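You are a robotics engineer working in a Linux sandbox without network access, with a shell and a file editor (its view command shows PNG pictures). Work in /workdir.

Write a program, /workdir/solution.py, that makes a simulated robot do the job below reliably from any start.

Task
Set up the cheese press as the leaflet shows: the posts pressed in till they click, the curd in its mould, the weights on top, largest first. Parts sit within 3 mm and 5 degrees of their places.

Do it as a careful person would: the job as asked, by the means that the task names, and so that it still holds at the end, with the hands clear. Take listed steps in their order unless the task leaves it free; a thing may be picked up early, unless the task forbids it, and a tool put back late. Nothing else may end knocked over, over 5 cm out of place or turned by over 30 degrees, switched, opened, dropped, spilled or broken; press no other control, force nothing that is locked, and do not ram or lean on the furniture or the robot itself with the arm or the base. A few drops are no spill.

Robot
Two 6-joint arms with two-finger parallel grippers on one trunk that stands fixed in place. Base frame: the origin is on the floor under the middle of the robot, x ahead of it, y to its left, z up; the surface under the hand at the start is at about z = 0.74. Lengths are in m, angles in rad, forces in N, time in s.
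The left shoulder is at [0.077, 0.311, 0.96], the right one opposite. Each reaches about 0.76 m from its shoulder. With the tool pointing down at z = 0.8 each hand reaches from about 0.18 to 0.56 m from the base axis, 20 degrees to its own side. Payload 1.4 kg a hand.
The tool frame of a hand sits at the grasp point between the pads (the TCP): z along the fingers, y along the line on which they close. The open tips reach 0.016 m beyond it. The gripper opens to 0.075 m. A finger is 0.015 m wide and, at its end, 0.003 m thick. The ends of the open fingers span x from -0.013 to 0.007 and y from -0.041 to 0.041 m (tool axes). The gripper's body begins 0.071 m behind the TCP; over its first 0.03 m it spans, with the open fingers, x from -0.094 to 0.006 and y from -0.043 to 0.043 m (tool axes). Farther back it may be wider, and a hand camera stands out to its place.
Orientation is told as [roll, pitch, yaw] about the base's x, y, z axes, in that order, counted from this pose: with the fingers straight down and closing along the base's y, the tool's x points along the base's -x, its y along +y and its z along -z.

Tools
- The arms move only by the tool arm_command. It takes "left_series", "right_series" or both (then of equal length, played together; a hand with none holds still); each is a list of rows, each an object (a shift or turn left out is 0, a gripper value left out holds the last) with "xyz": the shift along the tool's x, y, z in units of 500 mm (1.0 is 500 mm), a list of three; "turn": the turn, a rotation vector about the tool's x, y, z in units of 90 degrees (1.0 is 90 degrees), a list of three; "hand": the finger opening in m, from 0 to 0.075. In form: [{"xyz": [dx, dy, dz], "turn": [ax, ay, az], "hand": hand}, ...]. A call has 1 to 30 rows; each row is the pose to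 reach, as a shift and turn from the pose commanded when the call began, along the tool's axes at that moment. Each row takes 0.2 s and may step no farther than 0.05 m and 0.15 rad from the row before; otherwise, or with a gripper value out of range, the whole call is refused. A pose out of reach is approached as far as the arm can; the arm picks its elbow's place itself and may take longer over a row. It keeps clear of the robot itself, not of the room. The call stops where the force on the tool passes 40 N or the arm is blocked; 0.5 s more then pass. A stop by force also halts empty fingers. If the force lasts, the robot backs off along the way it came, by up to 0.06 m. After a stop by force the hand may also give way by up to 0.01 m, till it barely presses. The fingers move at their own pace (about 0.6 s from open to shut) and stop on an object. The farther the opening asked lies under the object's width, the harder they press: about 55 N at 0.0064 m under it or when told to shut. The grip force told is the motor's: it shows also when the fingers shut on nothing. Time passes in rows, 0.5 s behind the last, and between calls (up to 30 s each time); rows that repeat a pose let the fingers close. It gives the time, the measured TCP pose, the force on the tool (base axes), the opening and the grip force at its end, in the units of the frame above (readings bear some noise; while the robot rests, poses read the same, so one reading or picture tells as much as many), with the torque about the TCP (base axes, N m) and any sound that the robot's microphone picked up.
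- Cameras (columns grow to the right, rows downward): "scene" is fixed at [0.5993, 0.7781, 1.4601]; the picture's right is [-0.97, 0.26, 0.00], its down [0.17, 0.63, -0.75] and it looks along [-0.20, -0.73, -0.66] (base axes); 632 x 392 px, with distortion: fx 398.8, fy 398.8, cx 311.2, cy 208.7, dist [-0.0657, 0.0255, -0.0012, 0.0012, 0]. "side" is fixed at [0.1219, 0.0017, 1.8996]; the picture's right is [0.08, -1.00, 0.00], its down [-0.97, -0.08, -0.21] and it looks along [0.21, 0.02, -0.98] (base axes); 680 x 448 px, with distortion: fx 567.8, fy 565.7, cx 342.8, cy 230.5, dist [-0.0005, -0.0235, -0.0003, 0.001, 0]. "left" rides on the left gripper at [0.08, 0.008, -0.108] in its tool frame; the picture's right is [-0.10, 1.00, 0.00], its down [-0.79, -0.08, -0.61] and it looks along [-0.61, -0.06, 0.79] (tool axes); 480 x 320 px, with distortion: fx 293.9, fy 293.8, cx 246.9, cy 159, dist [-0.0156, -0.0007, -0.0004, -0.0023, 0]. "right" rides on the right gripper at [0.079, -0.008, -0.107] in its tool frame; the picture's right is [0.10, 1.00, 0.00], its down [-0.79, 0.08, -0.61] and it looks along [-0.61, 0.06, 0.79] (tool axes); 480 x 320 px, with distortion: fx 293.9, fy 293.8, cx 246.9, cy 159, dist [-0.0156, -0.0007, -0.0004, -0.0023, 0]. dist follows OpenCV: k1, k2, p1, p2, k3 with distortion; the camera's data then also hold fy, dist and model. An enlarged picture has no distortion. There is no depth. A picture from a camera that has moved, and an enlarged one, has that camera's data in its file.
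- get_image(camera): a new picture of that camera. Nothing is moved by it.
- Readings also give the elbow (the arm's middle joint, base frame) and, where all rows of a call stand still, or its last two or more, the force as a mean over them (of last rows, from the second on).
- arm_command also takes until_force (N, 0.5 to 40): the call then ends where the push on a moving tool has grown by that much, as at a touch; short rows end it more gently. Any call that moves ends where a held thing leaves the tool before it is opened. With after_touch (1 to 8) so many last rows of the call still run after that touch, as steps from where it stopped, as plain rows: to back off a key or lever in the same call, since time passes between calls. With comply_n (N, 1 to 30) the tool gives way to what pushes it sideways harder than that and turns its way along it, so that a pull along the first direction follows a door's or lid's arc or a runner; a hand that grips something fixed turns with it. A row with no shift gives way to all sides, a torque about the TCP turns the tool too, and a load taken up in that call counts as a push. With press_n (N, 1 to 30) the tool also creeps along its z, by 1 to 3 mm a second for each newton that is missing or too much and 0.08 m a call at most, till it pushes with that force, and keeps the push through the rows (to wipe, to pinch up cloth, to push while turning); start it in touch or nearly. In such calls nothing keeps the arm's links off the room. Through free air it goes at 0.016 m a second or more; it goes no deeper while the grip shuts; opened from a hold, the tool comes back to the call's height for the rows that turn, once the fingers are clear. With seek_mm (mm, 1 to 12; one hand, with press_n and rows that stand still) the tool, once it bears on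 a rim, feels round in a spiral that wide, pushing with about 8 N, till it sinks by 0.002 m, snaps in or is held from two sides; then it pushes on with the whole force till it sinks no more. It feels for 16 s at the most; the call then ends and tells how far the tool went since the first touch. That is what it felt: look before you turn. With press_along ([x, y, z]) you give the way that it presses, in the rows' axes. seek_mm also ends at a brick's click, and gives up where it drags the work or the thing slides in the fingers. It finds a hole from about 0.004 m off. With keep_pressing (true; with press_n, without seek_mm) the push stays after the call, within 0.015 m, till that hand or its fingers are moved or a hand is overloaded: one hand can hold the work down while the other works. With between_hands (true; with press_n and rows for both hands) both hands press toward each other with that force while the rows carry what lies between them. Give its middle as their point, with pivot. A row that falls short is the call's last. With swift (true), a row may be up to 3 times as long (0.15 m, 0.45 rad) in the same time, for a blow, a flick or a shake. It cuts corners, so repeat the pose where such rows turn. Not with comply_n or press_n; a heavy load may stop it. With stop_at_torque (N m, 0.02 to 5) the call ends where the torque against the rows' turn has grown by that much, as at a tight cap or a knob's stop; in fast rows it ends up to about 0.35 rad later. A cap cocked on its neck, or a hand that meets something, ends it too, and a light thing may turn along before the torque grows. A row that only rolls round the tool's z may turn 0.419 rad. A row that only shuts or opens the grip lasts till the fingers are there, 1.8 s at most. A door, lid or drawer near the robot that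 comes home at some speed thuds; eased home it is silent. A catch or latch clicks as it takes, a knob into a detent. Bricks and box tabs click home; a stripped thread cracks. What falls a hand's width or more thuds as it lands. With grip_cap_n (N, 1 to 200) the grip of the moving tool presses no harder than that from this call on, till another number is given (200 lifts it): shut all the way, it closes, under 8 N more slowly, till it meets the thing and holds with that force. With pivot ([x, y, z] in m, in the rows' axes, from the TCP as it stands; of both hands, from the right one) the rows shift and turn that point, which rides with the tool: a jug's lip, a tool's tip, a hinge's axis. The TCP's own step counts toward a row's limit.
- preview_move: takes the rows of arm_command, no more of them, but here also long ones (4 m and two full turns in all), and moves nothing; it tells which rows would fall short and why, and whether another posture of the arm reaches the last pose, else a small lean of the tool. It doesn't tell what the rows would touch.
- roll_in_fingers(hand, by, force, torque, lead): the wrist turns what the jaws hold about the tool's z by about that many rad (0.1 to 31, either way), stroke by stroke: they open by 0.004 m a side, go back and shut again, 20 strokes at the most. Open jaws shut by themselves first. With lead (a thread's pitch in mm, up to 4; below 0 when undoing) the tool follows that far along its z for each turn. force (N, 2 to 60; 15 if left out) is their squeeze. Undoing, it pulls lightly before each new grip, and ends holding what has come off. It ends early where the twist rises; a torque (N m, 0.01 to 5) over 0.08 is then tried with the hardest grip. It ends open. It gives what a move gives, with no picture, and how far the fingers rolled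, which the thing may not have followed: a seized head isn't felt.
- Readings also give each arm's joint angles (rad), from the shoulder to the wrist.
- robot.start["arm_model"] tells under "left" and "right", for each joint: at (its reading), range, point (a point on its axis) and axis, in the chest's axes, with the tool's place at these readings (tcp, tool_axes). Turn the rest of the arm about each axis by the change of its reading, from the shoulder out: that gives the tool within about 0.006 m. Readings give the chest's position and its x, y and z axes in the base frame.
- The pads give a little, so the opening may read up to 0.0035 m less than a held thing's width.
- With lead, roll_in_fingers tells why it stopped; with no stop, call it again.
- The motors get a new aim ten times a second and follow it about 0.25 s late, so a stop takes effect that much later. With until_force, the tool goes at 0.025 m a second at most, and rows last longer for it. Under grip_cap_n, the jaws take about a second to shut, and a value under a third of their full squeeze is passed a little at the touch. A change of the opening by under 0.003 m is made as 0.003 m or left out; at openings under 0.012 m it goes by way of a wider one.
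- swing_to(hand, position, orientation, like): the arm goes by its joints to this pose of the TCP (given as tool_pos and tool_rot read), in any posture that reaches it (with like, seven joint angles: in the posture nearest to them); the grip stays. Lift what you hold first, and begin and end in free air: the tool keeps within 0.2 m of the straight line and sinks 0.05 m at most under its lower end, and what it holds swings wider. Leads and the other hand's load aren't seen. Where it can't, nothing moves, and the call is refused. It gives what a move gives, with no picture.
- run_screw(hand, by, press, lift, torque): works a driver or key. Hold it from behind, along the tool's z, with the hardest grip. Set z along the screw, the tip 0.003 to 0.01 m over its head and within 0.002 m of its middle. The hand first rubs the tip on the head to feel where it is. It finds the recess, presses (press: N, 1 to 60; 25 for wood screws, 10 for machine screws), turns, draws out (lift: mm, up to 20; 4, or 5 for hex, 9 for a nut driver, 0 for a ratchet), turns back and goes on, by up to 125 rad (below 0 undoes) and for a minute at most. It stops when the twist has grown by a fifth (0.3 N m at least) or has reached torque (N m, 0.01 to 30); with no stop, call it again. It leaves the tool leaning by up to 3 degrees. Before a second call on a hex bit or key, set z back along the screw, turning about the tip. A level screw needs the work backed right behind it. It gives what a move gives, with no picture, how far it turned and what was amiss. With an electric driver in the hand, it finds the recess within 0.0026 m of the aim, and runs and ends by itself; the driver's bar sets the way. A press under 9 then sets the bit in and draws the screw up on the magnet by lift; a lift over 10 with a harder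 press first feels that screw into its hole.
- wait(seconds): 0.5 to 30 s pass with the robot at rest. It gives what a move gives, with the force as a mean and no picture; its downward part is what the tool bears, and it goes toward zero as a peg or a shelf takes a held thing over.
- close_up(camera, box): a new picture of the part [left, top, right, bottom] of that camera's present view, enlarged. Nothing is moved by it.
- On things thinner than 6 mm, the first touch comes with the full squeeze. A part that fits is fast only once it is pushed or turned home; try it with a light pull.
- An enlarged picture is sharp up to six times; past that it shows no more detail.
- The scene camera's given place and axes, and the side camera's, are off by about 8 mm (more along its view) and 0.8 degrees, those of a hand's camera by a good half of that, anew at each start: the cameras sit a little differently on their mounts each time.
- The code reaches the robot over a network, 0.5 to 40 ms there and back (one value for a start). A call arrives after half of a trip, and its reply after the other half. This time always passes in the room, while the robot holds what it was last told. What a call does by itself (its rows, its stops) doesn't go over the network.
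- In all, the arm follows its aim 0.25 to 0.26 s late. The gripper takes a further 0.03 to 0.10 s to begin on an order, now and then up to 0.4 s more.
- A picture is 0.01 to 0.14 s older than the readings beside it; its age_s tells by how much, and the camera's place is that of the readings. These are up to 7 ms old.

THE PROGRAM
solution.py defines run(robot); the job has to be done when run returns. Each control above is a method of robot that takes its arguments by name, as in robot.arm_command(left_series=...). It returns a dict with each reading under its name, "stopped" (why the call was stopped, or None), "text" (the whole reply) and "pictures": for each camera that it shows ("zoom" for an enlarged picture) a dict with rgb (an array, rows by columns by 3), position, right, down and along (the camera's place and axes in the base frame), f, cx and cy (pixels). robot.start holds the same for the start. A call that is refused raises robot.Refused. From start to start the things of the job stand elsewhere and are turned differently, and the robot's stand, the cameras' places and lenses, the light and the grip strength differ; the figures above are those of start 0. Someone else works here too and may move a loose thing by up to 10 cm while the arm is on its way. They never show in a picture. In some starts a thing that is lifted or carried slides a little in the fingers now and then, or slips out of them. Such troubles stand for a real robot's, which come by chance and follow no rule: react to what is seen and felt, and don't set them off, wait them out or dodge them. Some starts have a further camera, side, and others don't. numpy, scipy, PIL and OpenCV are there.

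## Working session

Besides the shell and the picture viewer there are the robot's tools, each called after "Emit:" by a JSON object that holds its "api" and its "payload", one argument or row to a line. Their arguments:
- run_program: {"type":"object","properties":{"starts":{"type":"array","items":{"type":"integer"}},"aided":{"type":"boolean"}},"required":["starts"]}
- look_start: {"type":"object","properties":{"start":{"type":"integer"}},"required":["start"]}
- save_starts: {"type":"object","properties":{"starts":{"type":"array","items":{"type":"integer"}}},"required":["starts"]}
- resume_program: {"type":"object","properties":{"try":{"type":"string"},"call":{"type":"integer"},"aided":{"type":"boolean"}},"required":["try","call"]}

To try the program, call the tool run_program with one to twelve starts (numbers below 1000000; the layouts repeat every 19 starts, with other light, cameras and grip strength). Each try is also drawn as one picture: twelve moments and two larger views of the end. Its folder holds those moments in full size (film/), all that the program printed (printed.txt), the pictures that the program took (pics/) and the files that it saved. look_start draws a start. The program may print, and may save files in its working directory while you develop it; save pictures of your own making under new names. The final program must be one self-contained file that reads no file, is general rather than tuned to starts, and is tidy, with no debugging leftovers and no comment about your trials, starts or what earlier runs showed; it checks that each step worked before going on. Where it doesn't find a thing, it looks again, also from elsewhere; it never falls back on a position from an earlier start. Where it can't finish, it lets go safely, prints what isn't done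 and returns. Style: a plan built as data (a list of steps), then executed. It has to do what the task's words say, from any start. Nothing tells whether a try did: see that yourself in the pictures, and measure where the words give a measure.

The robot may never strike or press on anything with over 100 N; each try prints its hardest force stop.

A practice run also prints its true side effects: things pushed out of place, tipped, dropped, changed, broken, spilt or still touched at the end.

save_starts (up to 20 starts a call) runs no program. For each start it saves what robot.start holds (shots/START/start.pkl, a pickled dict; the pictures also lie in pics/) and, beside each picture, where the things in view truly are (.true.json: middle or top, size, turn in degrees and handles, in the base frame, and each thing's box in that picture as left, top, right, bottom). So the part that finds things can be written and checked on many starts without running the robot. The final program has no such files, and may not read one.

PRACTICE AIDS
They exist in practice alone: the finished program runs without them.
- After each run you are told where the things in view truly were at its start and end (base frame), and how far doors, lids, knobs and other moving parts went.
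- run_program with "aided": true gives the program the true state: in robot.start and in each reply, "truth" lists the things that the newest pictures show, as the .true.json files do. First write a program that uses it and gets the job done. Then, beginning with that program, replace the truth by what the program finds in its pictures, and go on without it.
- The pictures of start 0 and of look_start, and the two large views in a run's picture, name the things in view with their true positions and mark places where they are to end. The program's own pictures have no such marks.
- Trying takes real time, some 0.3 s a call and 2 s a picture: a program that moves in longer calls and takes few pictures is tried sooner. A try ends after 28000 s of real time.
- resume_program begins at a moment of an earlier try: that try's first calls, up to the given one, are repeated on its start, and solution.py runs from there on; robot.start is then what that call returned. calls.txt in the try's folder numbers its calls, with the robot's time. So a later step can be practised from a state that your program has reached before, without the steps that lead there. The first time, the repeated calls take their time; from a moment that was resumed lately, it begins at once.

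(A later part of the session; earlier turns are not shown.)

```bash
cd /workdir && cat src/j_job.py
```

```text
# ---------------------------------------------------------------- the plan

@dataclass(frozen=True)
class Put:
    """Bring a part to its seat. Heights and places are in millimetres."""
    part: str
    guide: str        # the part that centres it
    seat: tuple       # where its foot ends, in the base's frame
    mouth: float      # how high over the seat its foot is when it meets the guide
    drop: float = 0   # how high over the seat it is let go
    tip: float = 0    # by how many degrees it is then tipped away from the robot, so that it falls straight
    slack: float = 3  # how far off its seat it may seem to be, once it is let go

    def __str__(self):
        return f'put {self.part} in its place'


@dataclass(frozen=True)
class Centre:
    """Set a part right again if a load that fell into it has knocked it aside."""
    put: Put
    load: str
    within: float = 1.3

    def __str__(self):
        return f'centre {self.put.part} with {self.load} in it'


@dataclass(frozen=True)
class Press:
    """Push a part down, ever harder, till it clicks."""
    part: str
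    forces: tuple = (14, 20, 26, 32, 37)

    def __str__(self):
        return f'press {self.part} in till it clicks'


def leaflet_steps(holes):
    mould = Put('the mould', 'the dish', (0, 0, 33), mouth=7)
    steps = [Put('the dish', 'the base', (0, 0, 29), mouth=6),
             mould,
             Put('the curd', 'the mould', (0, 0, 36.5), mouth=53, drop=37, tip=0.5, slack=8),
             Centre(mould, 'the curd'),
             Put('the follower', 'the mould', (0, 0, 73.5), mouth=16, slack=4),
             Put('the pusher', 'the follower', (0, 0, 82.5), mouth=18, slack=4)]
    for post, hole in zip(POSTS, holes):
        steps += [Put(post, 'the base', (*hole, 16.5), mouth=19, slack=6), Press(post)]
    return steps + [Put('the plate', 'the base', (0, 0, 114.5), mouth=40),
                    Put('the large weight', 'the plate', (0, 0, 128.5), mouth=86),
                    Put('the middle weight', 'the plate', (0, 0, 154.8), mouth=60),
                    Put('the small weight', 'the plate', (0, 0, 181.1), mouth=34)]


POSTS = ['post 1', 'post 2', 'post 3', 'post 4']
ROUND_PARTS = [{DISH: 'the dish'}, {MOULD: 'the mould'}, {CURD: 'the curd'}, {FOLLOWER: 'the follower'},
               {PUSHER: 'the pusher'},
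               {LARGE: 'the large weight', MIDDLE: 'the middle weight', SMALL: 'the small weight'}]

# Stations from which the table is surveyed: radius, bearing, roll, tilt.
SURVEY = [(0.2, 65, -75, -5), (0.24, 40, -40, -5), (0.33, 35, 0, 3), (0.33, 20, 0, 20), (0.33, -10, 0, 20),
          (0.33, -40, 0, 20), (0.33, -35, 0, 3), (0.33, 0, 0, 3), (0.24, -5, 0, -3), (0.25, -50, -30, -5),
          (0.22, -35, 85, -5), (0.2, 10, 80, -5)]
REST = (0.22, 35, 0, 0)

# Views of the base for the calibration: distance, roll, tilt.
CALIBRATION = [(0.30, -70, 15), (0.38, -40, 35), (0.29, -10, 0), (0.36, 20, 25), (0.29, 75, 5), (0.36, 55, 35),
               (0.42, 0, 40), (0.25, 0, 20)]

PARTS_LAYER = Thing(box((170, 1000), (-800, 800), (700, 790)), np.eye(4))
POSTS_LAYER = Thing(box((170, 1000), (-800, 800), (700, 890)), np.eye(4))
SWINGS = np.array([0, -5, 5, -10, 10, -17, 17, -25, 25]) * DEG
TRIES = 9  # for a step; half way through them, a part that is still in hand is put back and taken anew
DIPS = 4   # of a part into its guide's mouth, in one try


# ---------------------------------------------------------------- knowing the table

class Workplace:
    """The two arms and what they know of the table."""

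    def __init__(self, robot):
        self.arms = [Arm(robot, 'left'), Arm(robot, 'right')]
        self.things = {}
        self.fixtures = [FLOOR, PLATFORM]
        self.seated = []    # the parts on the base
        self.middles = {}   # for each arm, the middle of the parts on its side

    @property
    def base(self):
        return self.things['the base']

    @property
    def obstacles(self):
        return self.fixtures + list(self.things.values())

    @property
    def scenery(self):
        return [PLATFORM] + list(self.things.values())

    def other(self, arm):
        return self.arms[arm is self.arms[0]]

    def nearer(self, place):
        return min(self.arms, key=lambda arm: norm(place - arm.axis))

    def note(self, *args):
        pass

    @contextmanager
    def keeping_high(self):
        """Stay above anything that may stand on the table."""
        self.fixtures.append(POSTS_LAYER)
        try:
            yield
        finally:
            self.fixtures.remove(POSTS_LAYER)

    def go(self, arm, *goals):
        """Go to the first of the goals that there is a free way to."""
        arm.relax()
        for goal in goals:
            route = path_to(arm, goal, self.obstacles + [PARTS_LAYER], self.other(arm))
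            with suppress(NoWay):
                if route:
                    arm.move(*route)
                    if arm.strained(30 * MM):
                        raise Stopped(f'the {arm.side} arm has met something')
                    return
        raise NoWay(f'the {arm.side} arm finds no free way')

    def rest(self, arm):
        if norm(arm.miss(arm.station(*REST)) * LEVERS) > 0.02:
            self.go(arm, arm.station(*REST))

    def regard(self, arm, target, distance, heading, tilt, part=None):
        """Bring a camera to where it sees a target, or all of a part, about as asked; tell whether it could."""
        tools = vantages(arm, target, distance, heading, tilt, self.obstacles + [PARTS_LAYER], self.other(arm))[:300]
        points = apply(part.pose, part.shape.skin) if part else target[None]
        shown = in_view(arm, tools, points, [thing for thing in self.scenery if thing is not part] if part else [PLATFORM])
        with suppress(NoWay):
            self.go(arm, *tools[shown >= max([0.2, *shown]) - 0.15][:20:5])
            return True
        return False

    def survey(self, arm, shift):
        views = []
        self.rest(self.other(arm))
        for radius, bearing, roll, tilt in SURVEY:
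            tool = arm.station(radius, bearing + shift, roll, tilt)
            if arm.leeway(tool) > 0.02 and hand_room(tool[None], OPEN, self.obstacles)[0] > 0.025:
                with suppress(NoWay):
                    self.go(arm, tool)
                    views.append(arm.look())
        self.rest(arm)
        return views

    def learn(self):
        """Survey the table, calibrate the arms on the base, and find the parts."""
        for arm in self.arms:
            arm.move(arm.station(*REST))
        seen, sightings, base = [], [], None

        def sight(arm, view):
            nonlocal base
            seen.append((arm, arm.locate(view)))
            if base is None or len(outline(Thing(BASE, base), view, [PLATFORM])[0]) > 60:
                sighting = sight_base(arm, view, base)
                if sighting:
                    sightings.append(sighting)
                    base = calibrate(self.arms, sightings)

        for shift in (0, 12, -8):
            for arm in self.arms:
                for view in self.survey(arm, shift):
                    sight(arm, view)
            if base is not None:
                break
        else:
            raise NotFound('the base is not to be found')
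        surveyed = list(seen)
        with self.keeping_high():
            for arm in self.arms:
                for distance, roll, tilt in CALIBRATION:
                    target = apply(base, Z * BASE.height)
                    if self.regard(arm, target, distance, arm.bearing(target) + arm.outward * roll * DEG, tilt * DEG):
                        sight(arm, arm.look())
                self.rest(arm)
                sightings += filter(None, [sight_fingers(arm, [view for whose, view in seen if whose is arm])])
        self.things['the base'] = Thing(BASE, calibrate(self.arms, sightings))
        self.take_stock([arm.locate(view) for arm, view in surveyed])
        if 'the rack' not in self.things:
            self.search('the rack')
        for name in ['the plate'] + [name for names in ROUND_PARTS for name in names.values()]:
            if name not in self.things:
                with suppress(NotFound):
                    self.search(name)
        self.fixtures.append(leaflet_behind(max(self.base.place[0], self.things['the rack'].place[0])))
        self.middles = {arm: np.mean([thing.place for thing in self.things.values()
                                      if self.nearer(thing.place) is arm and thing is not self.base], axis=0)
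                        for arm in self.arms}

    def take_stock(self, views):
        """Look in the views for the parts whose places are not known."""
        def enter(name, thing):
            if thing:
                self.things[name] = thing

        if 'the rack' not in self.things:
            for name, thing in zip(['the rack'] + POSTS, find_rack(views, self.scenery) or ()):
                enter(name, thing)
        if 'the plate' not in self.things:
            enter('the plate', find_plate(views, self.scenery))
        for names in ROUND_PARTS:
            shapes = [shape for shape, name in names.items() if name not in self.things]
            for shape, thing in find_round(shapes, views, self.scenery).items():
                enter(names[shape], thing)
        for name in POSTS:
            if name not in self.things and 'the rack' in self.things:
                holes = [self.things['the rack'].pose @ pose(np.r_[hole, 0] * MM) for hole in RACK_HOLES]
                enter(name, find_post(holes, views, self.scenery))

    def search(self, name):
        """Find a part that is not where it was: first near there, then all over the table."""
        lost = self.things.pop(name, None)
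        with self.keeping_high():
            if lost:
                near, views = np.r_[lost.place[:2], BOARD], []
                for arm in (self.nearer(near), self.other(self.nearer(near))):
                    self.rest(self.other(arm))
                    for roll in (-50, 0, 50):
                        if self.regard(arm, near, 0.36, arm.bearing(near) + roll * DEG, 5 * DEG):
                            views.append(arm.look())
                    self.take_stock(views)
                    self.note('searched', name, views)
                    if name in self.things:
                        return
            for shift in (12, -8):
                self.take_stock([view for arm in self.arms for view in self.survey(arm, shift)])
                if name in self.things:
                    return
        raise NotFound(f'{name} is not to be found')

    def spot(self, part, views, reach):
        """Measure a part anew near where it was; tell whether it is there."""
        others = [thing for thing in self.scenery if thing is not part]
        starts = [pose(slide(part, views[0], others, 2 * reach)) @ part.pose, part.pose]
        shift, angle = 5, 7
        if part.shape in COLOURS:
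            starts += leanings(starts[0], part.shape, 15 * DEG)
        elif part.shape is POST and lean(part.pose) < 30 * DEG:
            starts, shift, angle = [pose([*T[:2, 3], part.place[2]]) for T in starts], (5, 5, 0.5), 0.05
        quality, found = fit_from(starts, part.shape, views, others, shift, angle, reach)
        self.note('spot', quality, part, found or part)
        if quality < telling(part.shape):
            return False
        if part.shape in COLOURS and lean(found.pose) < 4 * DEG:
            found.pose = leanings(found.pose, part.shape, 0)[0]
        if part.shape is not PLATE:
            found.pose = pose(found.place, swing(part.pose[:3, 2], found.pose[:3, 2]) @ part.pose[:3, :3])
        part.pose = found.pose
        return True

    def check_base(self, arm):
        """Follow the base, and what is on it, if it has been pushed aside."""
        press, top = [self.base] + self.seated, apply(self.base.pose, Z * BASE.height)
        arm.drift = np.eye(4)
        if not self.regard(arm, top, 0.34, arm.bearing(top), 25 * DEG):
            return
        motion = base_motion(press, arm.look(), [thing for thing in self.scenery if thing not in press])
        self.note('base', gap(motion @ self.base.pose, self.base.pose) * 1e3)
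        if norm(gap(motion @ self.base.pose, self.base.pose) * LEVERS) > 4 * MM:
            self.other(arm).drift = np.eye(4)
            for thing in press:
                thing.pose = motion @ thing.pose


# ---------------------------------------------------------------- the work

class Worker(Workplace):
    """Carries out the steps."""

    def __init__(self, robot):
        super().__init__(robot)
        self.tries = 0       # how often the present step has gone wrong
        self.origin = None   # where the part in hand was taken from

    @property
    def holder(self):
        return next((arm for arm in self.arms if arm.held), None)

    @property
    def clicked(self):
        return any(word in arm.sounds for arm in self.arms for word in ('snap', 'click'))

    def do(self, step):
        """Carry out a step, and try again where it goes wrong."""
        action = {Put: self.put, Centre: self.centre, Press: self.press}[type(step)]
        for self.tries in range(TRIES):
            try:
                if self.tries:
                    self.back_off()
                    self.check_base(self.other(self.holder) if self.holder else self.nearer(self.base.place))
                return action(step)
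            except NotFound:
                raise
            except Trouble as trouble:
                print(f'Trying to {step}: {trouble}.')
                self.note('trouble', str(trouble))
        raise Trouble(f'{TRIES} tries have failed')

    def back_off(self):
        """Raise the hands that are low, with what they hold, and take them to their rests."""
        for arm in self.arms:
            if not arm.held and arm.opening < OPEN - 0.005:
                arm.set_fingers(arm.opening + 0.012)
            if load_room(arm, arm.tool[None], self.obstacles)[0] < 0.03:
                with suppress(NoWay):
                    arm.move(above(arm, arm.tool, arm.tool[2, 3] + 0.06), pace=0.5)
        for arm in sorted(self.arms, key=lambda arm: bool(arm.held)) * 2:
            with suppress(NoWay):
                self.rest(arm)

    def finish(self):
        """Put back what is held, and take the hands away."""
        for _ in range(3):
            with suppress(Trouble):
                self.back_off()
                if not self.holder:
                    return
                self.set_down(self.holder, self.origin)

    def seat(self, step):
        return self.base.pose @ pose(np.array(step.seat) * MM)

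    def site(self, step):
        return Site(raised(self.seat(step), step.drop * MM), (step.mouth - step.drop + 20) * MM,
                    [self.base] + self.seated, step.part == 'the plate')

    def put(self, step):
        if self.holder and self.tries == TRIES // 2:
            self.set_down(self.holder, self.origin)
< truncated lines 343-368 >
...t to an open place first."""
        grasp, view = self.look_over(name, site)
        part = self.things[name]
        if grasp.score < 0.15 or (HOLDS[part.shape].uneven and lean(part.pose) > DEG):
            place = self.open_place(grasp.arm, part)
            self.note('staged', place.pose[:3, 3] * 1e3)
            self.grasp(plan_grasp(grasp.arm, part, place, self.obstacles), part, view)
            self.lift(grasp.arm)
            self.set_down(grasp.arm, place.pose @ plan_spin(grasp.arm, place, self.obstacles))
            grasp, view = self.look_over(name, site)
            part = self.things[name]
        self.grasp(grasp, part, view)
        self.lift(grasp.arm)

    def open_place(self, arm, part):
        """A site on the table, amid where the parts were laid out, with room round it."""
        steps = np.arange(-0.12, 0.13, 0.02)
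        places = np.array([(*(self.middles[arm][:2] + step), BOARD + MM) for step in itertools.product(steps, steps)])
        room = clearance(places[:, None] + 0.02 * Z, part.shape.size, [t for t in self.scenery if t is not part])
        cost = norm(places - self.middles[arm]) + 6 * np.maximum(0.03 - room, 0)
        cost += 2 * np.maximum(0.28 - norm(places[:, :2] - arm.axis[:2]), 0)
        return Site(pose(places[cost.argmin()]), 0.05, [FLOOR])

    def look_over(self, name, site):
        """Look at a part from above with the arm that suits it best; give that arm's grasp and its view."""
        for _ in range(3):
            part = self.things.get(name)
            if part:
                grasp = plan_grasp(self.nearer(part.place), part, site, self.obstacles)
                if grasp.score < 0.15:
                    farther = plan_grasp(self.other(grasp.arm), part, site, self.obstacles)
                    grasp = farther if farther.score > 0.3 else grasp
                arm, tool = grasp.arm, part.pose @ grasp.tool
                self.rest(self.other(arm))
                arm.drift = np.eye(4)
                heading = np.arctan2(-tool[0, 1], tool[1, 1])
                if self.regard(arm, part.middle, 0.24 + part.shape.size, heading, 10 * DEG, part):
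                    view = arm.look(apply(part.pose, part.shape.skin * 1.5))
                    if self.spot(part, [view], 6 * MM):
                        return plan_grasp(arm, part, site, self.obstacles), view
            self.search(name)
        raise Trouble('it is not seen well enough')

    def grasp(self, grasp, part, *views):
        """Come down on a part, looking at it on the way, and shut the fingers on it."""
        arm, hold = grasp.arm, HOLDS[part.shape]
        self.note('grasp', grasp)
        if grasp.score < 0:
            raise Trouble('there is no way to take it')
        arm.set_fingers(hold.opening * MM)
        self.go(arm, raised(part.pose @ grasp.tool, 0.055))
        for heights in ((0.025, 0), (0,)):
            if not self.spot(part, [arm.look(apply(part.pose, part.shape.skin * 1.2)), *views], 3 * MM):
                raise Trouble('it is not where it was')
            for height in heights:
                goal = raised(part.pose @ grasp.tool, height)
                if norm(arm.miss(goal)[:3]) > 1.5 * MM:
                    arm.settle(goal, 1.5 * MM, 1.5 * MM + 0.1 * height, tries=4)
        arm.shut(hold.force)
        self.note('closed', arm)
        if not max(hold.width - 5, 1) < arm.opening / MM < hold.width + 3:
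            arm.set_fingers(hold.opening * MM)
            raise Trouble('the fingers did not shut on it')
        grip = inv(arm.tool) @ part.pose
        grip = pose(axes=swing(grip[:3, 2], unit(grip[:3, 2] * [1, 0, 1]))) @ grip
        grip[1, 3] = inv(grasp.tool)[1, 3]
        arm.held, arm.grip, self.origin = part, grip, part.pose

    def lift(self, arm):
        """Lift a part, and see how it lies in the fingers."""
        part = arm.held
        for each in self.arms:
            each.sounds = ''
        arm.settle(raised(arm.tool, 0.055), 4 * MM, 5 * MM, tries=3)
        self.check_grip(arm, [arm.look(apply(part.pose, part.shape.skin * 1.2))], arm.hand)

    def check_grip(self, arm, views, hand):
        """Follow a part that has slid or swung in the fingers."""
        part, hold = arm.held, HOLDS[arm.held.shape]
        quality = refit(part, views, self.scenery + [hand] * (len(views) > 1), hand.pose, hold.play, SWINGS)
        self.note('grip', arm, quality, inv(hand.pose) @ part.pose)
        if arm.opening / MM < max(hold.width - 7, 0.5) or (quality < 0.35 and hold.width < 7):
            arm.lose()
        if quality < 0.35:
            part.pose = arm.tool @ arm.grip
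            raise Trouble('it is not seen in the fingers')
        arm.grip = inv(hand.pose) @ part.pose

    def set_down(self, arm, place):
        """Set the part in hand down at a pose on the table."""
        tool = place @ inv(arm.grip)
        self.rest(self.other(arm))
        self.go(arm, raised(tool, 0.05))
        for height in (0.025, 0.007):
            arm.settle(raised(tool, height), 1.5 * MM, 1.5 * MM, tries=4)
        arm.move(tool, pace=0.5, rows=3)
        self.let_go(arm)

    def let_go(self, arm):
        """Open the fingers, and rise from the part."""
        part, arm.held = arm.held, None
        arm.set_fingers(HOLDS[part.shape].release * MM if part else OPEN)
        arm.lead = np.zeros(6)
        arm.move(above(arm, arm.tool, arm.tool[2, 3] + 0.045), pace=0.5)

    # ------------------------------------------------------------ seating it

    def post_watcher(self, arm, part, mouth, tool, eye=None):
        """Bring the idle hand to where it sees a part at its guide's mouth past the working hand, and from another
        side than an eye does: the working hand's camera, unless one is given."""
        watcher, target = self.other(arm), mouth[:3, 3]
        blocks = [thing for thing in self.scenery + [Thing(arm.hand.shape, tool)] if thing is not part]
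        heading = watcher.bearing(target) + (0, 40, -40)[self.tries % 3] * DEG
        tools = vantages(watcher, target, 0.32, heading, 30 * DEG, self.obstacles, arm, tool)[:120]
        first = target - (apply(tool, arm.mount[:3, 3]) if eye is None else eye)
        rays = target - (tools @ watcher.mount)[:, :3, 3]
        across = sum(norm(np.cross(first * kept, rays * kept)) / norm(first * kept) / norm(rays * kept)
                     for kept in (X + Y + Z, X + Y)) / 2
        shown = in_view(watcher, tools, apply(raised(mouth, 5 * MM), part.shape.skin), blocks)
        self.go(watcher, *tools[np.argsort(0.002 * np.arange(len(tools)) - shown - across)[:60:6]])

    def watch(self, arm, part, anchors):
        """Look at a part with both hands. Where the working hand sees too little of the anchors, the idle one
        looks from a second side in its stead."""
        watcher = self.other(arm)
        points = np.vstack([apply(thing.pose, thing.shape.skin) for thing in (part, self.base)])
        views = [arm.look(points), watcher.look(points)]
        if arm.held and borne_out([self.base] if part.shape is POST else anchors, views[0], self.scenery) < 45:
            with suppress(NoWay):
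                self.post_watcher(arm, part, part.pose, arm.tool, views[1].place)
                views.append(watcher.look(points))
                views[0].ignored = anchors
        return views

    def measure(self, arm, step, reach):
        """Correct by sight what is known of the hands, the part and its guide. Give the part's quality."""
        part, guide, hand = self.things[step.part], self.things[step.guide], arm.hand
        anchors = list(dict.fromkeys([self.base, guide] + [thing for thing in self.seated if thing.shape is POST]))
        views, others = self.watch(arm, part, anchors), self.scenery + [hand]
        before = [view.pose for view in views]

        def freedoms():
            return ([Freedom([views[0], hand] + [part] * bool(arm.held), hand.pose, spread(2, 0.4))]
                    + [Freedom([view], view.pose, spread(2, 0.3)) for view in views[1:]]
                    + [loose(guide, 0.7, 0.3)] * (guide is not self.base))

        match = fit(anchors, views, freedoms(), others, 5 * MM if views[0].ignored else reach)
        found, sought = sum(match.count(thing) for thing in anchors)
        if found < 0.5 * sought - 5:
            raise Trouble('the press is not where it was')
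        if views[0].ignored:
            self.check_grip(arm, views[:1], hand)
            fit([part], views[1:], freedoms()[:1], others, 5 * MM)
        if arm.held:
            self.check_grip(arm, views, hand)
        else:
            fit([part], views, [loose(part, 2, 3)], others, 4 * MM)
        own = Freedom([part], hand.pose, HOLDS[part.shape].play) if arm.held else loose(part, 2, 3)
        match = fit([part] + anchors, views, freedoms() + [own], others, 2 * MM)
        self.note('measure', arm, step, match, [part] + anchors, views, hand)
        for each, i in ((arm, 0), (self.other(arm), -1)):
            each.drift = views[i].pose @ inv(before[i]) @ each.drift
        if arm.held:
            arm.grip = inv(hand.pose) @ part.pose
        return match.quality(part)

    def line_up(self, arm, step, place, askew=1.3 * DEG):
        """Bring the part in hand to a pose, by the readings and by sight."""
        for _ in range(4):
            self.note('settled', arm.settle(place() @ inv(arm.grip), 0.7 * MM, 1.5 * MM, tries=7, askew=askew))
            self.measure(arm, step, 2 * MM)
            left = inv(place()) @ arm.held.pose
            if norm(left[:2, 3]) < MM and lean(left) < 1.15 * askew:
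                break

    def bring(self, arm, step):
        """Carry the part over its seat, line it up with its guide, lower it, and centre it on the base."""
        part, guide = arm.held, self.things[step.guide]
        spin = plan_spin(arm, self.site(step), self.obstacles)

        def place(height):
            aside = (guide.place - self.base.place) * [1, 1, 0] * (height > step.drop + 3)
            return pose(aside + Z * height * MM) @ self.seat(step) @ spin

        self.rest(self.other(arm))
        self.go(arm, place(step.mouth + 22) @ inv(arm.grip))
        self.post_watcher(arm, part, place(step.mouth), place(step.mouth) @ inv(arm.grip))
        self.measure(arm, step, 5 * MM)
        heights = np.linspace(step.mouth - 1, step.drop + 2.5, 2 + int((step.mouth - step.drop - 3.5) / 7))
        for _ in range(DIPS):
            self.line_up(arm, step, lambda: place(step.mouth + 3.5))
            if arm.descend([place(height) @ inv(arm.grip) for height in heights]):
                break
            self.note('caught', (part.place - self.seat(step)[:3, 3]) * 1e3, np.array(arm.reply[arm.side + '_force']))
        else:
            raise Trouble('it is caught on the way down')
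        if step.drop:
            tipped = np.r_[0, 0, 0, step.tip * DEG * Y]
            self.line_up(arm, step, lambda: nudged(place(step.drop), tipped), askew=0.35 * DEG)
        else:
            if part.shape is not POST:
                self.line_up(arm, step, lambda: place(2.5))
            arm.settle(place(0) @ inv(arm.grip), 2 * MM, 1.2 * MM, tries=3)
            self.note('down', arm, step)
            self.measure(arm, step, 2 * MM)
        if part.place[2] > place(step.drop + np.clip(0.4 * (step.mouth - step.drop), 3.5, 6))[2, 3]:
            arm.lead = np.zeros(6)
            raise Trouble('it does not go into its place')

    def inspect(self, arm, step):
        """Tell whether a part sits in its place."""
        part, seat = self.things[step.part], self.seat(step)
        part.pose = raised(part.pose, seat[2, 3] - part.place[2])
        quality = self.measure(arm, step, 2.5 * MM)
        offset = (part.place - seat[:3, 3]) / MM
        if quality < 0.45 or max(norm(offset[:2]), abs(offset[2]), 0.6 * lean(part.pose) / DEG) > step.slack:
            return False
        place = seat[:2, 3] if part.shape is POST else part.place[:2]
        part.pose = pose([*place, seat[2, 3]], swing(part.pose[:3, 2], Z) @ part.pose[:3, :3])
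        self.seated += [part] * (part not in self.seated)
        return True

    def centre(self, step):
        """Shift a seated part so that it and its load share what they are off the middle."""
        put, part, load = step.put, self.things[step.put.part], self.things[step.load]
        middle = self.seat(put)[:3, 3] + np.clip(0.3 * (part.place - load.place), -0.7 * MM, 0.7 * MM) * [1, 1, 0]
        if self.is_there(put) if self.tries else norm(part.place - middle) < step.within * MM:
            return
        grasp = max((plan_grasp(arm, part, self.site(put), self.obstacles) for arm in self.arms),
                    key=lambda grasp: grasp.score)
        arm, goal = grasp.arm, pose(middle, part.pose[:3, :3])
        self.rest(self.other(arm))
        self.grasp(grasp, part)
        try:
            self.post_watcher(arm, part, goal, arm.tool)
            self.measure(arm, put, 4 * MM)
            self.line_up(arm, put, lambda: raised(goal, 2.5 * MM))
            arm.settle(goal @ inv(arm.grip), 2 * MM, 1.2 * MM, tries=3)
        finally:
            self.let_go(arm)
        if not self.inspect(arm, put):
            raise Trouble('it does not sit as it should')

    # ------------------------------------------------------------ pressing it home

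    def press(self, step):
        """Take hold of a part anew, and push till it clicks. The arms take turns if it does not."""
        if self.clicked:
            return
        part, shove = self.things[step.part], Shove(step.forces[2], [self.base] + self.seated)
        near, far = (plan_grasp(arm, part, shove, self.obstacles)
                     for arm in (self.nearer(part.place), self.other(self.nearer(part.place))))
        grasp = far if far.score > (0.15 if self.tries % 2 else near.score + 0.3) else near
        arm, stand = grasp.arm, part.pose
        self.rest(self.other(arm))
        self.grasp(grasp, part)
        try:
            for force in step.forces:
                with suppress(Stopped, NoWay):
                    arm.push(force)
                self.note('pushed', force, (part.place - stand[:3, 3]) * 1e3)
                if self.clicked or part.place[2] < stand[2, 3] - 0.02:
                    break
        finally:
            part.pose = stand
            self.let_go(arm)
        if not self.clicked:
            raise Trouble('it did not click')


def run(robot):
    worker, steps = Worker(robot), leaflet_steps(HOLES)
    try:
        worker.learn()
        worker.note('learnt')
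        left_shoulder = apply(inv(worker.base.pose), worker.arms[0].axis)[:2] / MM
        steps = leaflet_steps(sorted(HOLES, key=lambda hole: -norm(hole - left_shoulder)))
        while steps:
            worker.note('step', steps[0])
            worker.do(steps[0])
            steps.pop(0)
    except (Trouble, robot.Refused) as trouble:
        print(f'Stopped: {trouble}. Not done:', '; '.join(map(str, steps)))
    worker.finish()
```

```bash
cd /workdir && sed -n 335,372p src/j_job.py; cat src/g_find.py
```

```text
    def site(self, step):
        return Site(raised(self.seat(step), step.drop * MM), (step.mouth - step.drop + 20) * MM,
                    [self.base] + self.seated, step.part == 'the plate')

    def put(self, step):
        if self.holder and self.tries == TRIES // 2:
            self.set_down(self.holder, self.origin)
        if not self.holder:
            if self.is_there(step):
                return
            self.take(step.part, self.site(step))
        arm = self.holder
        self.bring(arm, step)
        self.let_go(arm)
        if not self.inspect(arm, step):
            raise Trouble('it does not sit as it should')

    def is_there(self, step):
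        """Where a part was let go or lost over its seat, look again whether it sits there."""
        part, seat = self.things.get(step.part), self.seat(step)
        if not part or norm(part.place[:2] - seat[:2, 3]) > 0.015:
            return False
        part.pose, arm = pose(seat[:3, 3], seat[:3, :3]), self.nearer(part.place)
        self.rest(self.other(arm))
        if not self.regard(arm, part.middle, 0.26, arm.bearing(part.place), 20 * DEG):
            return False
        self.post_watcher(arm, part, part.pose, arm.tool)
        return self.inspect(arm, step)

    # ------------------------------------------------------------ taking a part

    def take(self, name, site):
        """Pick a part up so that it can go to a site; where it lies badly for that, move it to an open place first."""
        grasp, view = self.look_over(name, site)
        part = self.things[name]
        if grasp.score < 0.15 or (HOLDS[part.shape].uneven and lean(part.pose) > DEG):
            place = self.open_place(grasp.arm, part)
# ---------------------------------------------------------------- finding things

def peaks(image, apart, count, least):
    """The pixels (column, row) of an image's highest local maxima."""
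    rows, columns = np.nonzero((image >= cv2.dilate(image, np.ones((apart, apart)))) & (image > least))
    return np.c_[columns, rows][np.argsort(-image[rows, columns])[:count]]


def holes_in_wood(view):
    """The pixels of small dark spots in light wood."""
    tones = cv2.GaussianBlur(view.tones, (0, 0), 1.2)
    width = int(view.focal / 26) * 2 + 1
    around = cv2.morphologyEx(tones, cv2.MORPH_CLOSE, cv2.getStructuringElement(cv2.MORPH_ELLIPSE, (width, width)))
    wooden = around[..., 0] > 1.05 * around[..., 2]
    depth = cv2.GaussianBlur(1 - tones[..., 1] / around[..., 1], (0, 0), width / 10)
    return peaks(depth * wooden, width, 25, 0.1).astype(float)


def hole_patterns(view, height, level):
    """Rough poses of a slab of this height whose top, at this level, would have three or four of its holes on spots."""
    spots = view.on_level(holes_in_wood(view), level)[:, :2] @ [1, 1j]
    holes = np.array(HOLES) @ [1, 1j] * MM
    found = {}
    for first, second in itertools.permutations(spots, 2):
        stretch = (second - first) / (holes[1] - holes[0])
        if not 0.8 < abs(stretch) < 1.25:
            continue
        misses = np.abs(first + (holes - holes[0])[:, None] * stretch - spots)
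        hit = misses.min(1) < 0.03
        if hit.sum() >= 3:
            chosen = misses.argmin(1)[hit]
            spin, middle = np.polyfit(holes[hit], spots[chosen], 1)
            T = pose([middle.real, middle.imag, level - height], about(Z, np.angle(spin)))
            found[frozenset(chosen)] = np.minimum(misses.min(1), 0.02).sum(), T
    return [T for _, T in sorted(found.values(), key=by_score)]


CELL = 2.5 * MM
GRID = np.stack(np.meshgrid(np.arange(0.14, 0.78, CELL), np.arange(-0.68, 0.72, CELL)), -1)


def on_grid(level):
    return np.dstack([GRID, np.full(GRID.shape[:2], level)])


def shifted(image, shift):
    """An image of the grid whose cells show what lies this far from them."""
    matrix = np.c_[np.eye(2), -np.asarray(shift) / CELL]
    return cv2.warpAffine(image, matrix, image.shape[1::-1])


def in_sight(view, level, others):
    """Which cells of the grid a view sees at a level, judged on a coarser grid."""
    coarse = on_grid(level)[::4, ::4]
    seen = view.sees(coarse.reshape(-1, 3), others).reshape(coarse.shape[:2])
    return cv2.resize(seen.astype(np.float32), GRID.shape[1::-1], interpolation=cv2.INTER_NEAREST)


def likeness(tones, shape):
    """How much each of these tones is the colour of a shape, from 0 to 1."""
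    colour, tolerance = np.array(COLOURS[shape], np.float32)
    red, green, blue = np.moveaxis(tones, -1, 0)
    features = np.stack([green, np.log(red / green), np.log(blue / green)], -1)
    return 1 / (1 + (((features - colour) / tolerance) ** 2).sum(-1) / 2) ** 2


def colour_match(thing, views, others):
    """The likeness of the pixels that a thing covers."""
    points = apply(thing.pose, thing.shape.skin * [0.6, 0.6, 0.7] + Z * 0.15 * thing.shape.height)
    if thing.shape is FOLLOWER:
        points = apply(thing.pose, circle(0.017, 0.005, 24)[0])
    others = [other for other in others if other is not thing]
    tones = [view.sample(view.tones, view.project(points)[None])[0][view.sees(points, others)] for view in views]
    tones = np.concatenate(tones)
    return np.median(likeness(tones, thing.shape)) if len(tones) else 0


def round_spots(shape, views, others, level):
    """Places where the views show a band of a shape's colour at this level, ringed by edges at about its radius."""
    radius, total, weight = shape.radius, 0, 0.3
    cells = np.arange(-int(radius / CELL), int(radius / CELL) + 1) * CELL / radius
    band = np.abs(np.hypot(cells, cells[:, None]) - 0.65) < 0.2
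    play = cv2.getStructuringElement(cv2.MORPH_ELLIPSE, (5, 5))
    for view in views:
        seen = in_sight(view, level, others)
        tones = view.sample(view.tones, view.project(on_grid(level)))
        gx, gy = (cv2.Sobel(tones, -1, *order, scale=1 / 8) for order in ((1, 0), (0, 1)))
        ring = 0
        for x, y, _ in circle(1, 0, 16)[0][:8].tolist():
            edge = np.maximum(norm(gx * x + gy * y) - norm(gx * y - gy * x), 0)
            edge = cv2.dilate(edge / (edge + 4), play) * seen
            ring = ring + (shifted(edge, (radius * x, radius * y)) + shifted(edge, (-radius * x, -radius * y))) / 16
        patch = cv2.filter2D(likeness(tones, shape) * seen, -1, band / band.sum())
        share = cv2.blur(seen, (int(2 * radius / CELL),) * 2) ** 2 / (1 + (norm(GRID - view.place[:2]) / 0.3) ** 4)
        total, weight = total + share * patch * ring ** 4, weight + share
    score = cv2.GaussianBlur(total / weight, (0, 0), 1.2)
    return [GRID[row, column] for column, row in peaks(score, int(radius / CELL) * 2 + 1, 6, 0.0005)]


def best_views(views, thing, others, count=4):
    """The views that show most of a thing."""
    shown = [len(outline(thing, view, others)[0]) for view in views]
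    return [views[i] for i in np.argsort(shown)[::-1][:count] if shown[i] >= 20]


def telling(shape):
    """The quality of a fit that shows a part to be there. The white follower and the bright posts have faint edges."""
    return 0.5 if shape in (FOLLOWER, POST) else 0.62


def fit_from(starts, shape, views, others, shift, angle, reach):
    """Fit a shape from each of some poses; give the best quality and its thing. The first one's lean is favoured."""
    best = 0, None
    for start in starts:
        thing, copies = Thing(shape, start), [copy.copy(view) for view in views]
        play = [Freedom([view], view.pose, spread(1, 0.15)) for view in copies[1:]]
        match = fit([thing], copies, [loose(thing, shift, angle)] + play, others, reach)
        otherwise = lean(inv(starts[0]) @ thing.pose) > 5 * DEG
        best = max(best, (match.quality(thing) - 0.04 * otherwise, thing), key=by_score)
        if best[0] > 0.88:
            break
    return best


def leanings(T, shape, angle, count=6):
    """A pose set upright, and then leant by an angle to all sides, about the shape's middle."""
    middle = apply(T, shape.middle)
    return [pose(middle, turn(way * angle)) @ pose(-shape.middle) for way in [0 * Z, *circle(1, 0, count)[0]]]


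def find_round(shapes, views, others):
    """Round parts of one colour that stand or lean somewhere on the table."""
    level, candidates = BOARD - 0.003, []
    for shape in shapes:
        for spot in round_spots(shape, views, others, level + (0.007 if shape is FOLLOWER else shape.height)):
            guess = Thing(shape, pose([*spot, level]))
            chosen = best_views(views, guess, others)
            if not chosen or overlaps(guess, others):
                continue
            starts = leanings(guess.pose, shape, 15 * DEG)
            quality, thing = fit_from(starts, shape, chosen, others, (6, 6, 4), 7, 7 * MM)
            if quality > telling(shape) and abs(thing.middle[2] - guess.middle[2]) < 0.014:
                candidates.append((quality * colour_match(thing, chosen, others) ** 0.25, thing))
                if candidates[-1][0] > 0.8 and len(shapes) == 1:
                    break
    found = {}
    for score, thing in sorted(candidates, key=by_score, reverse=True):
        if score > 0.4 and thing.shape not in found and not overlaps(thing, found.values()):
            found[thing.shape] = thing
    return found


def overlaps(thing, others):
    return any(other.shape.distance(apply(inv(other.pose), thing.middle)) < 0.5 * min(thing.shape.radius, 0.02)
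               for other in others if other is not PLATFORM)


def rod_support(views, others, level, way):
    """For each cell of the grid: how well the views show the two sides of a post whose middle is there."""
    middles, total, weight = on_grid(level), 0, 0.5
    for view in views:
        smooth = cv2.GaussianBlur(view.tones, (0, 0), 1.0)
        gx, gy = (cv2.Sobel(smooth, -1, *order, scale=1 / 8) for order in ((1, 0), (0, 1)))
        across = np.cross(middles - view.place, way)
        across *= POST.radius / norm(across)[..., None]
        along = view.project(middles + 0.01 * way) - view.project(middles)
        tx, ty = np.moveaxis(along / (norm(along)[..., None] + 1e-9), -1, 0)[..., None].astype(np.float32)
        for distance in np.linspace(-0.045, 0.045, 5):
            centres = middles + distance * way
            seen = shifted(in_sight(view, centres[0, 0, 2], others), distance * way[:2])
            for side in (-1, 1):
                pixels = view.project(centres + side * across)
                x, y = view.sample(gx, pixels), view.sample(gy, pixels)
                edge = np.maximum(norm(x * ty - y * tx) - 3 * norm(x * tx + y * ty), 0)
                total, weight = total + seen * edge / (edge + 3) / 10, weight + seen / 10
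    return cv2.GaussianBlur((total / weight).astype(np.float32), (0, 0), 0.8)


def find_rack(views, others):
    """The rack and its four posts."""
    support = rod_support(views, others, BOARD + 0.08, Z)
    holes = np.c_[RACK_HOLES, np.zeros(4)] * MM
    headings = np.arange(-14, 15) * DEG
    scores = np.array([sum(shifted(support, (about(Z, heading) @ hole)[:2]) for hole in holes) for heading in headings])
    for column, row in peaks(scores.max(0), 11, 4, 0.3):
        rack = Thing(RACK, pose([*GRID[row, column], BOARD], about(Z, headings[scores[:, row, column].argmax()])))
        posts = [Thing(POST, rack.pose @ pose(hole)) for hole in holes]
        chosen = [copy.copy(view) for view in best_views(views, posts[1], others, 5)]
        freedoms = [Freedom([rack] + posts, rack.pose, spread((5, 5, 3), (0.5, 0.5, 2)))]
        freedoms += [Freedom([view], view.pose, spread(1, 0.15)) for view in chosen]
        match = fit(posts, chosen, freedoms, others + [rack], 3 * MM)
        if min(match.quality(post) for post in posts) > 0.5:
            return [rack] + posts
    return None


def find_post(holes, views, others):
    """A post that stands in one of some holes."""
    best = 0.65, None
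    for hole in holes:
        guess = Thing(POST, hole)
        chosen = best_views(views, guess, others)
        if chosen and not overlaps(guess, others):
            best = max(best, fit_from([hole], POST, chosen, others, (3, 3, 0.5), 0.1, 3 * MM), key=by_score)
    return best[1]


def base_motion(press, view, others):
    """How the base has moved, with the parts on it; nothing if the view does not show it."""
    top = apply(press[0].pose, Z * BASE.height)
    for reaches, angle in [((40,), 0)] + [((110, 30), angle) for angle in (0, -9, 9, -18, 18)]:
        eye = copy.copy(view)
        trial = [Thing(thing.shape, pose(top, about(Z, angle * DEG)) @ pose(-top) @ thing.pose) for thing in press]
        base = trial[0]
        for reach in reaches:
            was = apply(base.pose, Z * BASE.height)
            shift = eye.on_level(eye.project([was + slide(base, eye, others + trial, reach * MM)]), top[2])[0] - was
            for thing in trial:
                thing.pose = pose(shift) @ thing.pose
        freedoms = [Freedom(trial, base.pose, spread((20, 20, 0.01), (0.01, 0.01, 5))),
                    Freedom([eye], eye.pose, spread(1.5, 0.2))]
        if fit([base], [eye], freedoms, others + trial, 8 * MM).quality(base) > 0.65:
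            return base.pose @ inv(press[0].pose)
    return np.eye(4)


def find_plate(views, others):
    slab = PLATE.members[0][0]
    best = 0.6, None
    for view in views:
        for T in hole_patterns(view, slab.height, BOARD + slab.height)[:3]:
            chosen = best_views(views, Thing(PLATE, T), others)
            if chosen and not any(norm(other.place[:2] - T[:2, 3]) < 0.08 for other in others if other.shape is BASE):
                best = max(best, fit_from([T], PLATE, chosen, others, 6, 7, 6 * MM), key=by_score)
        if best[0] > 0.85:
            break
    return best[1]
```

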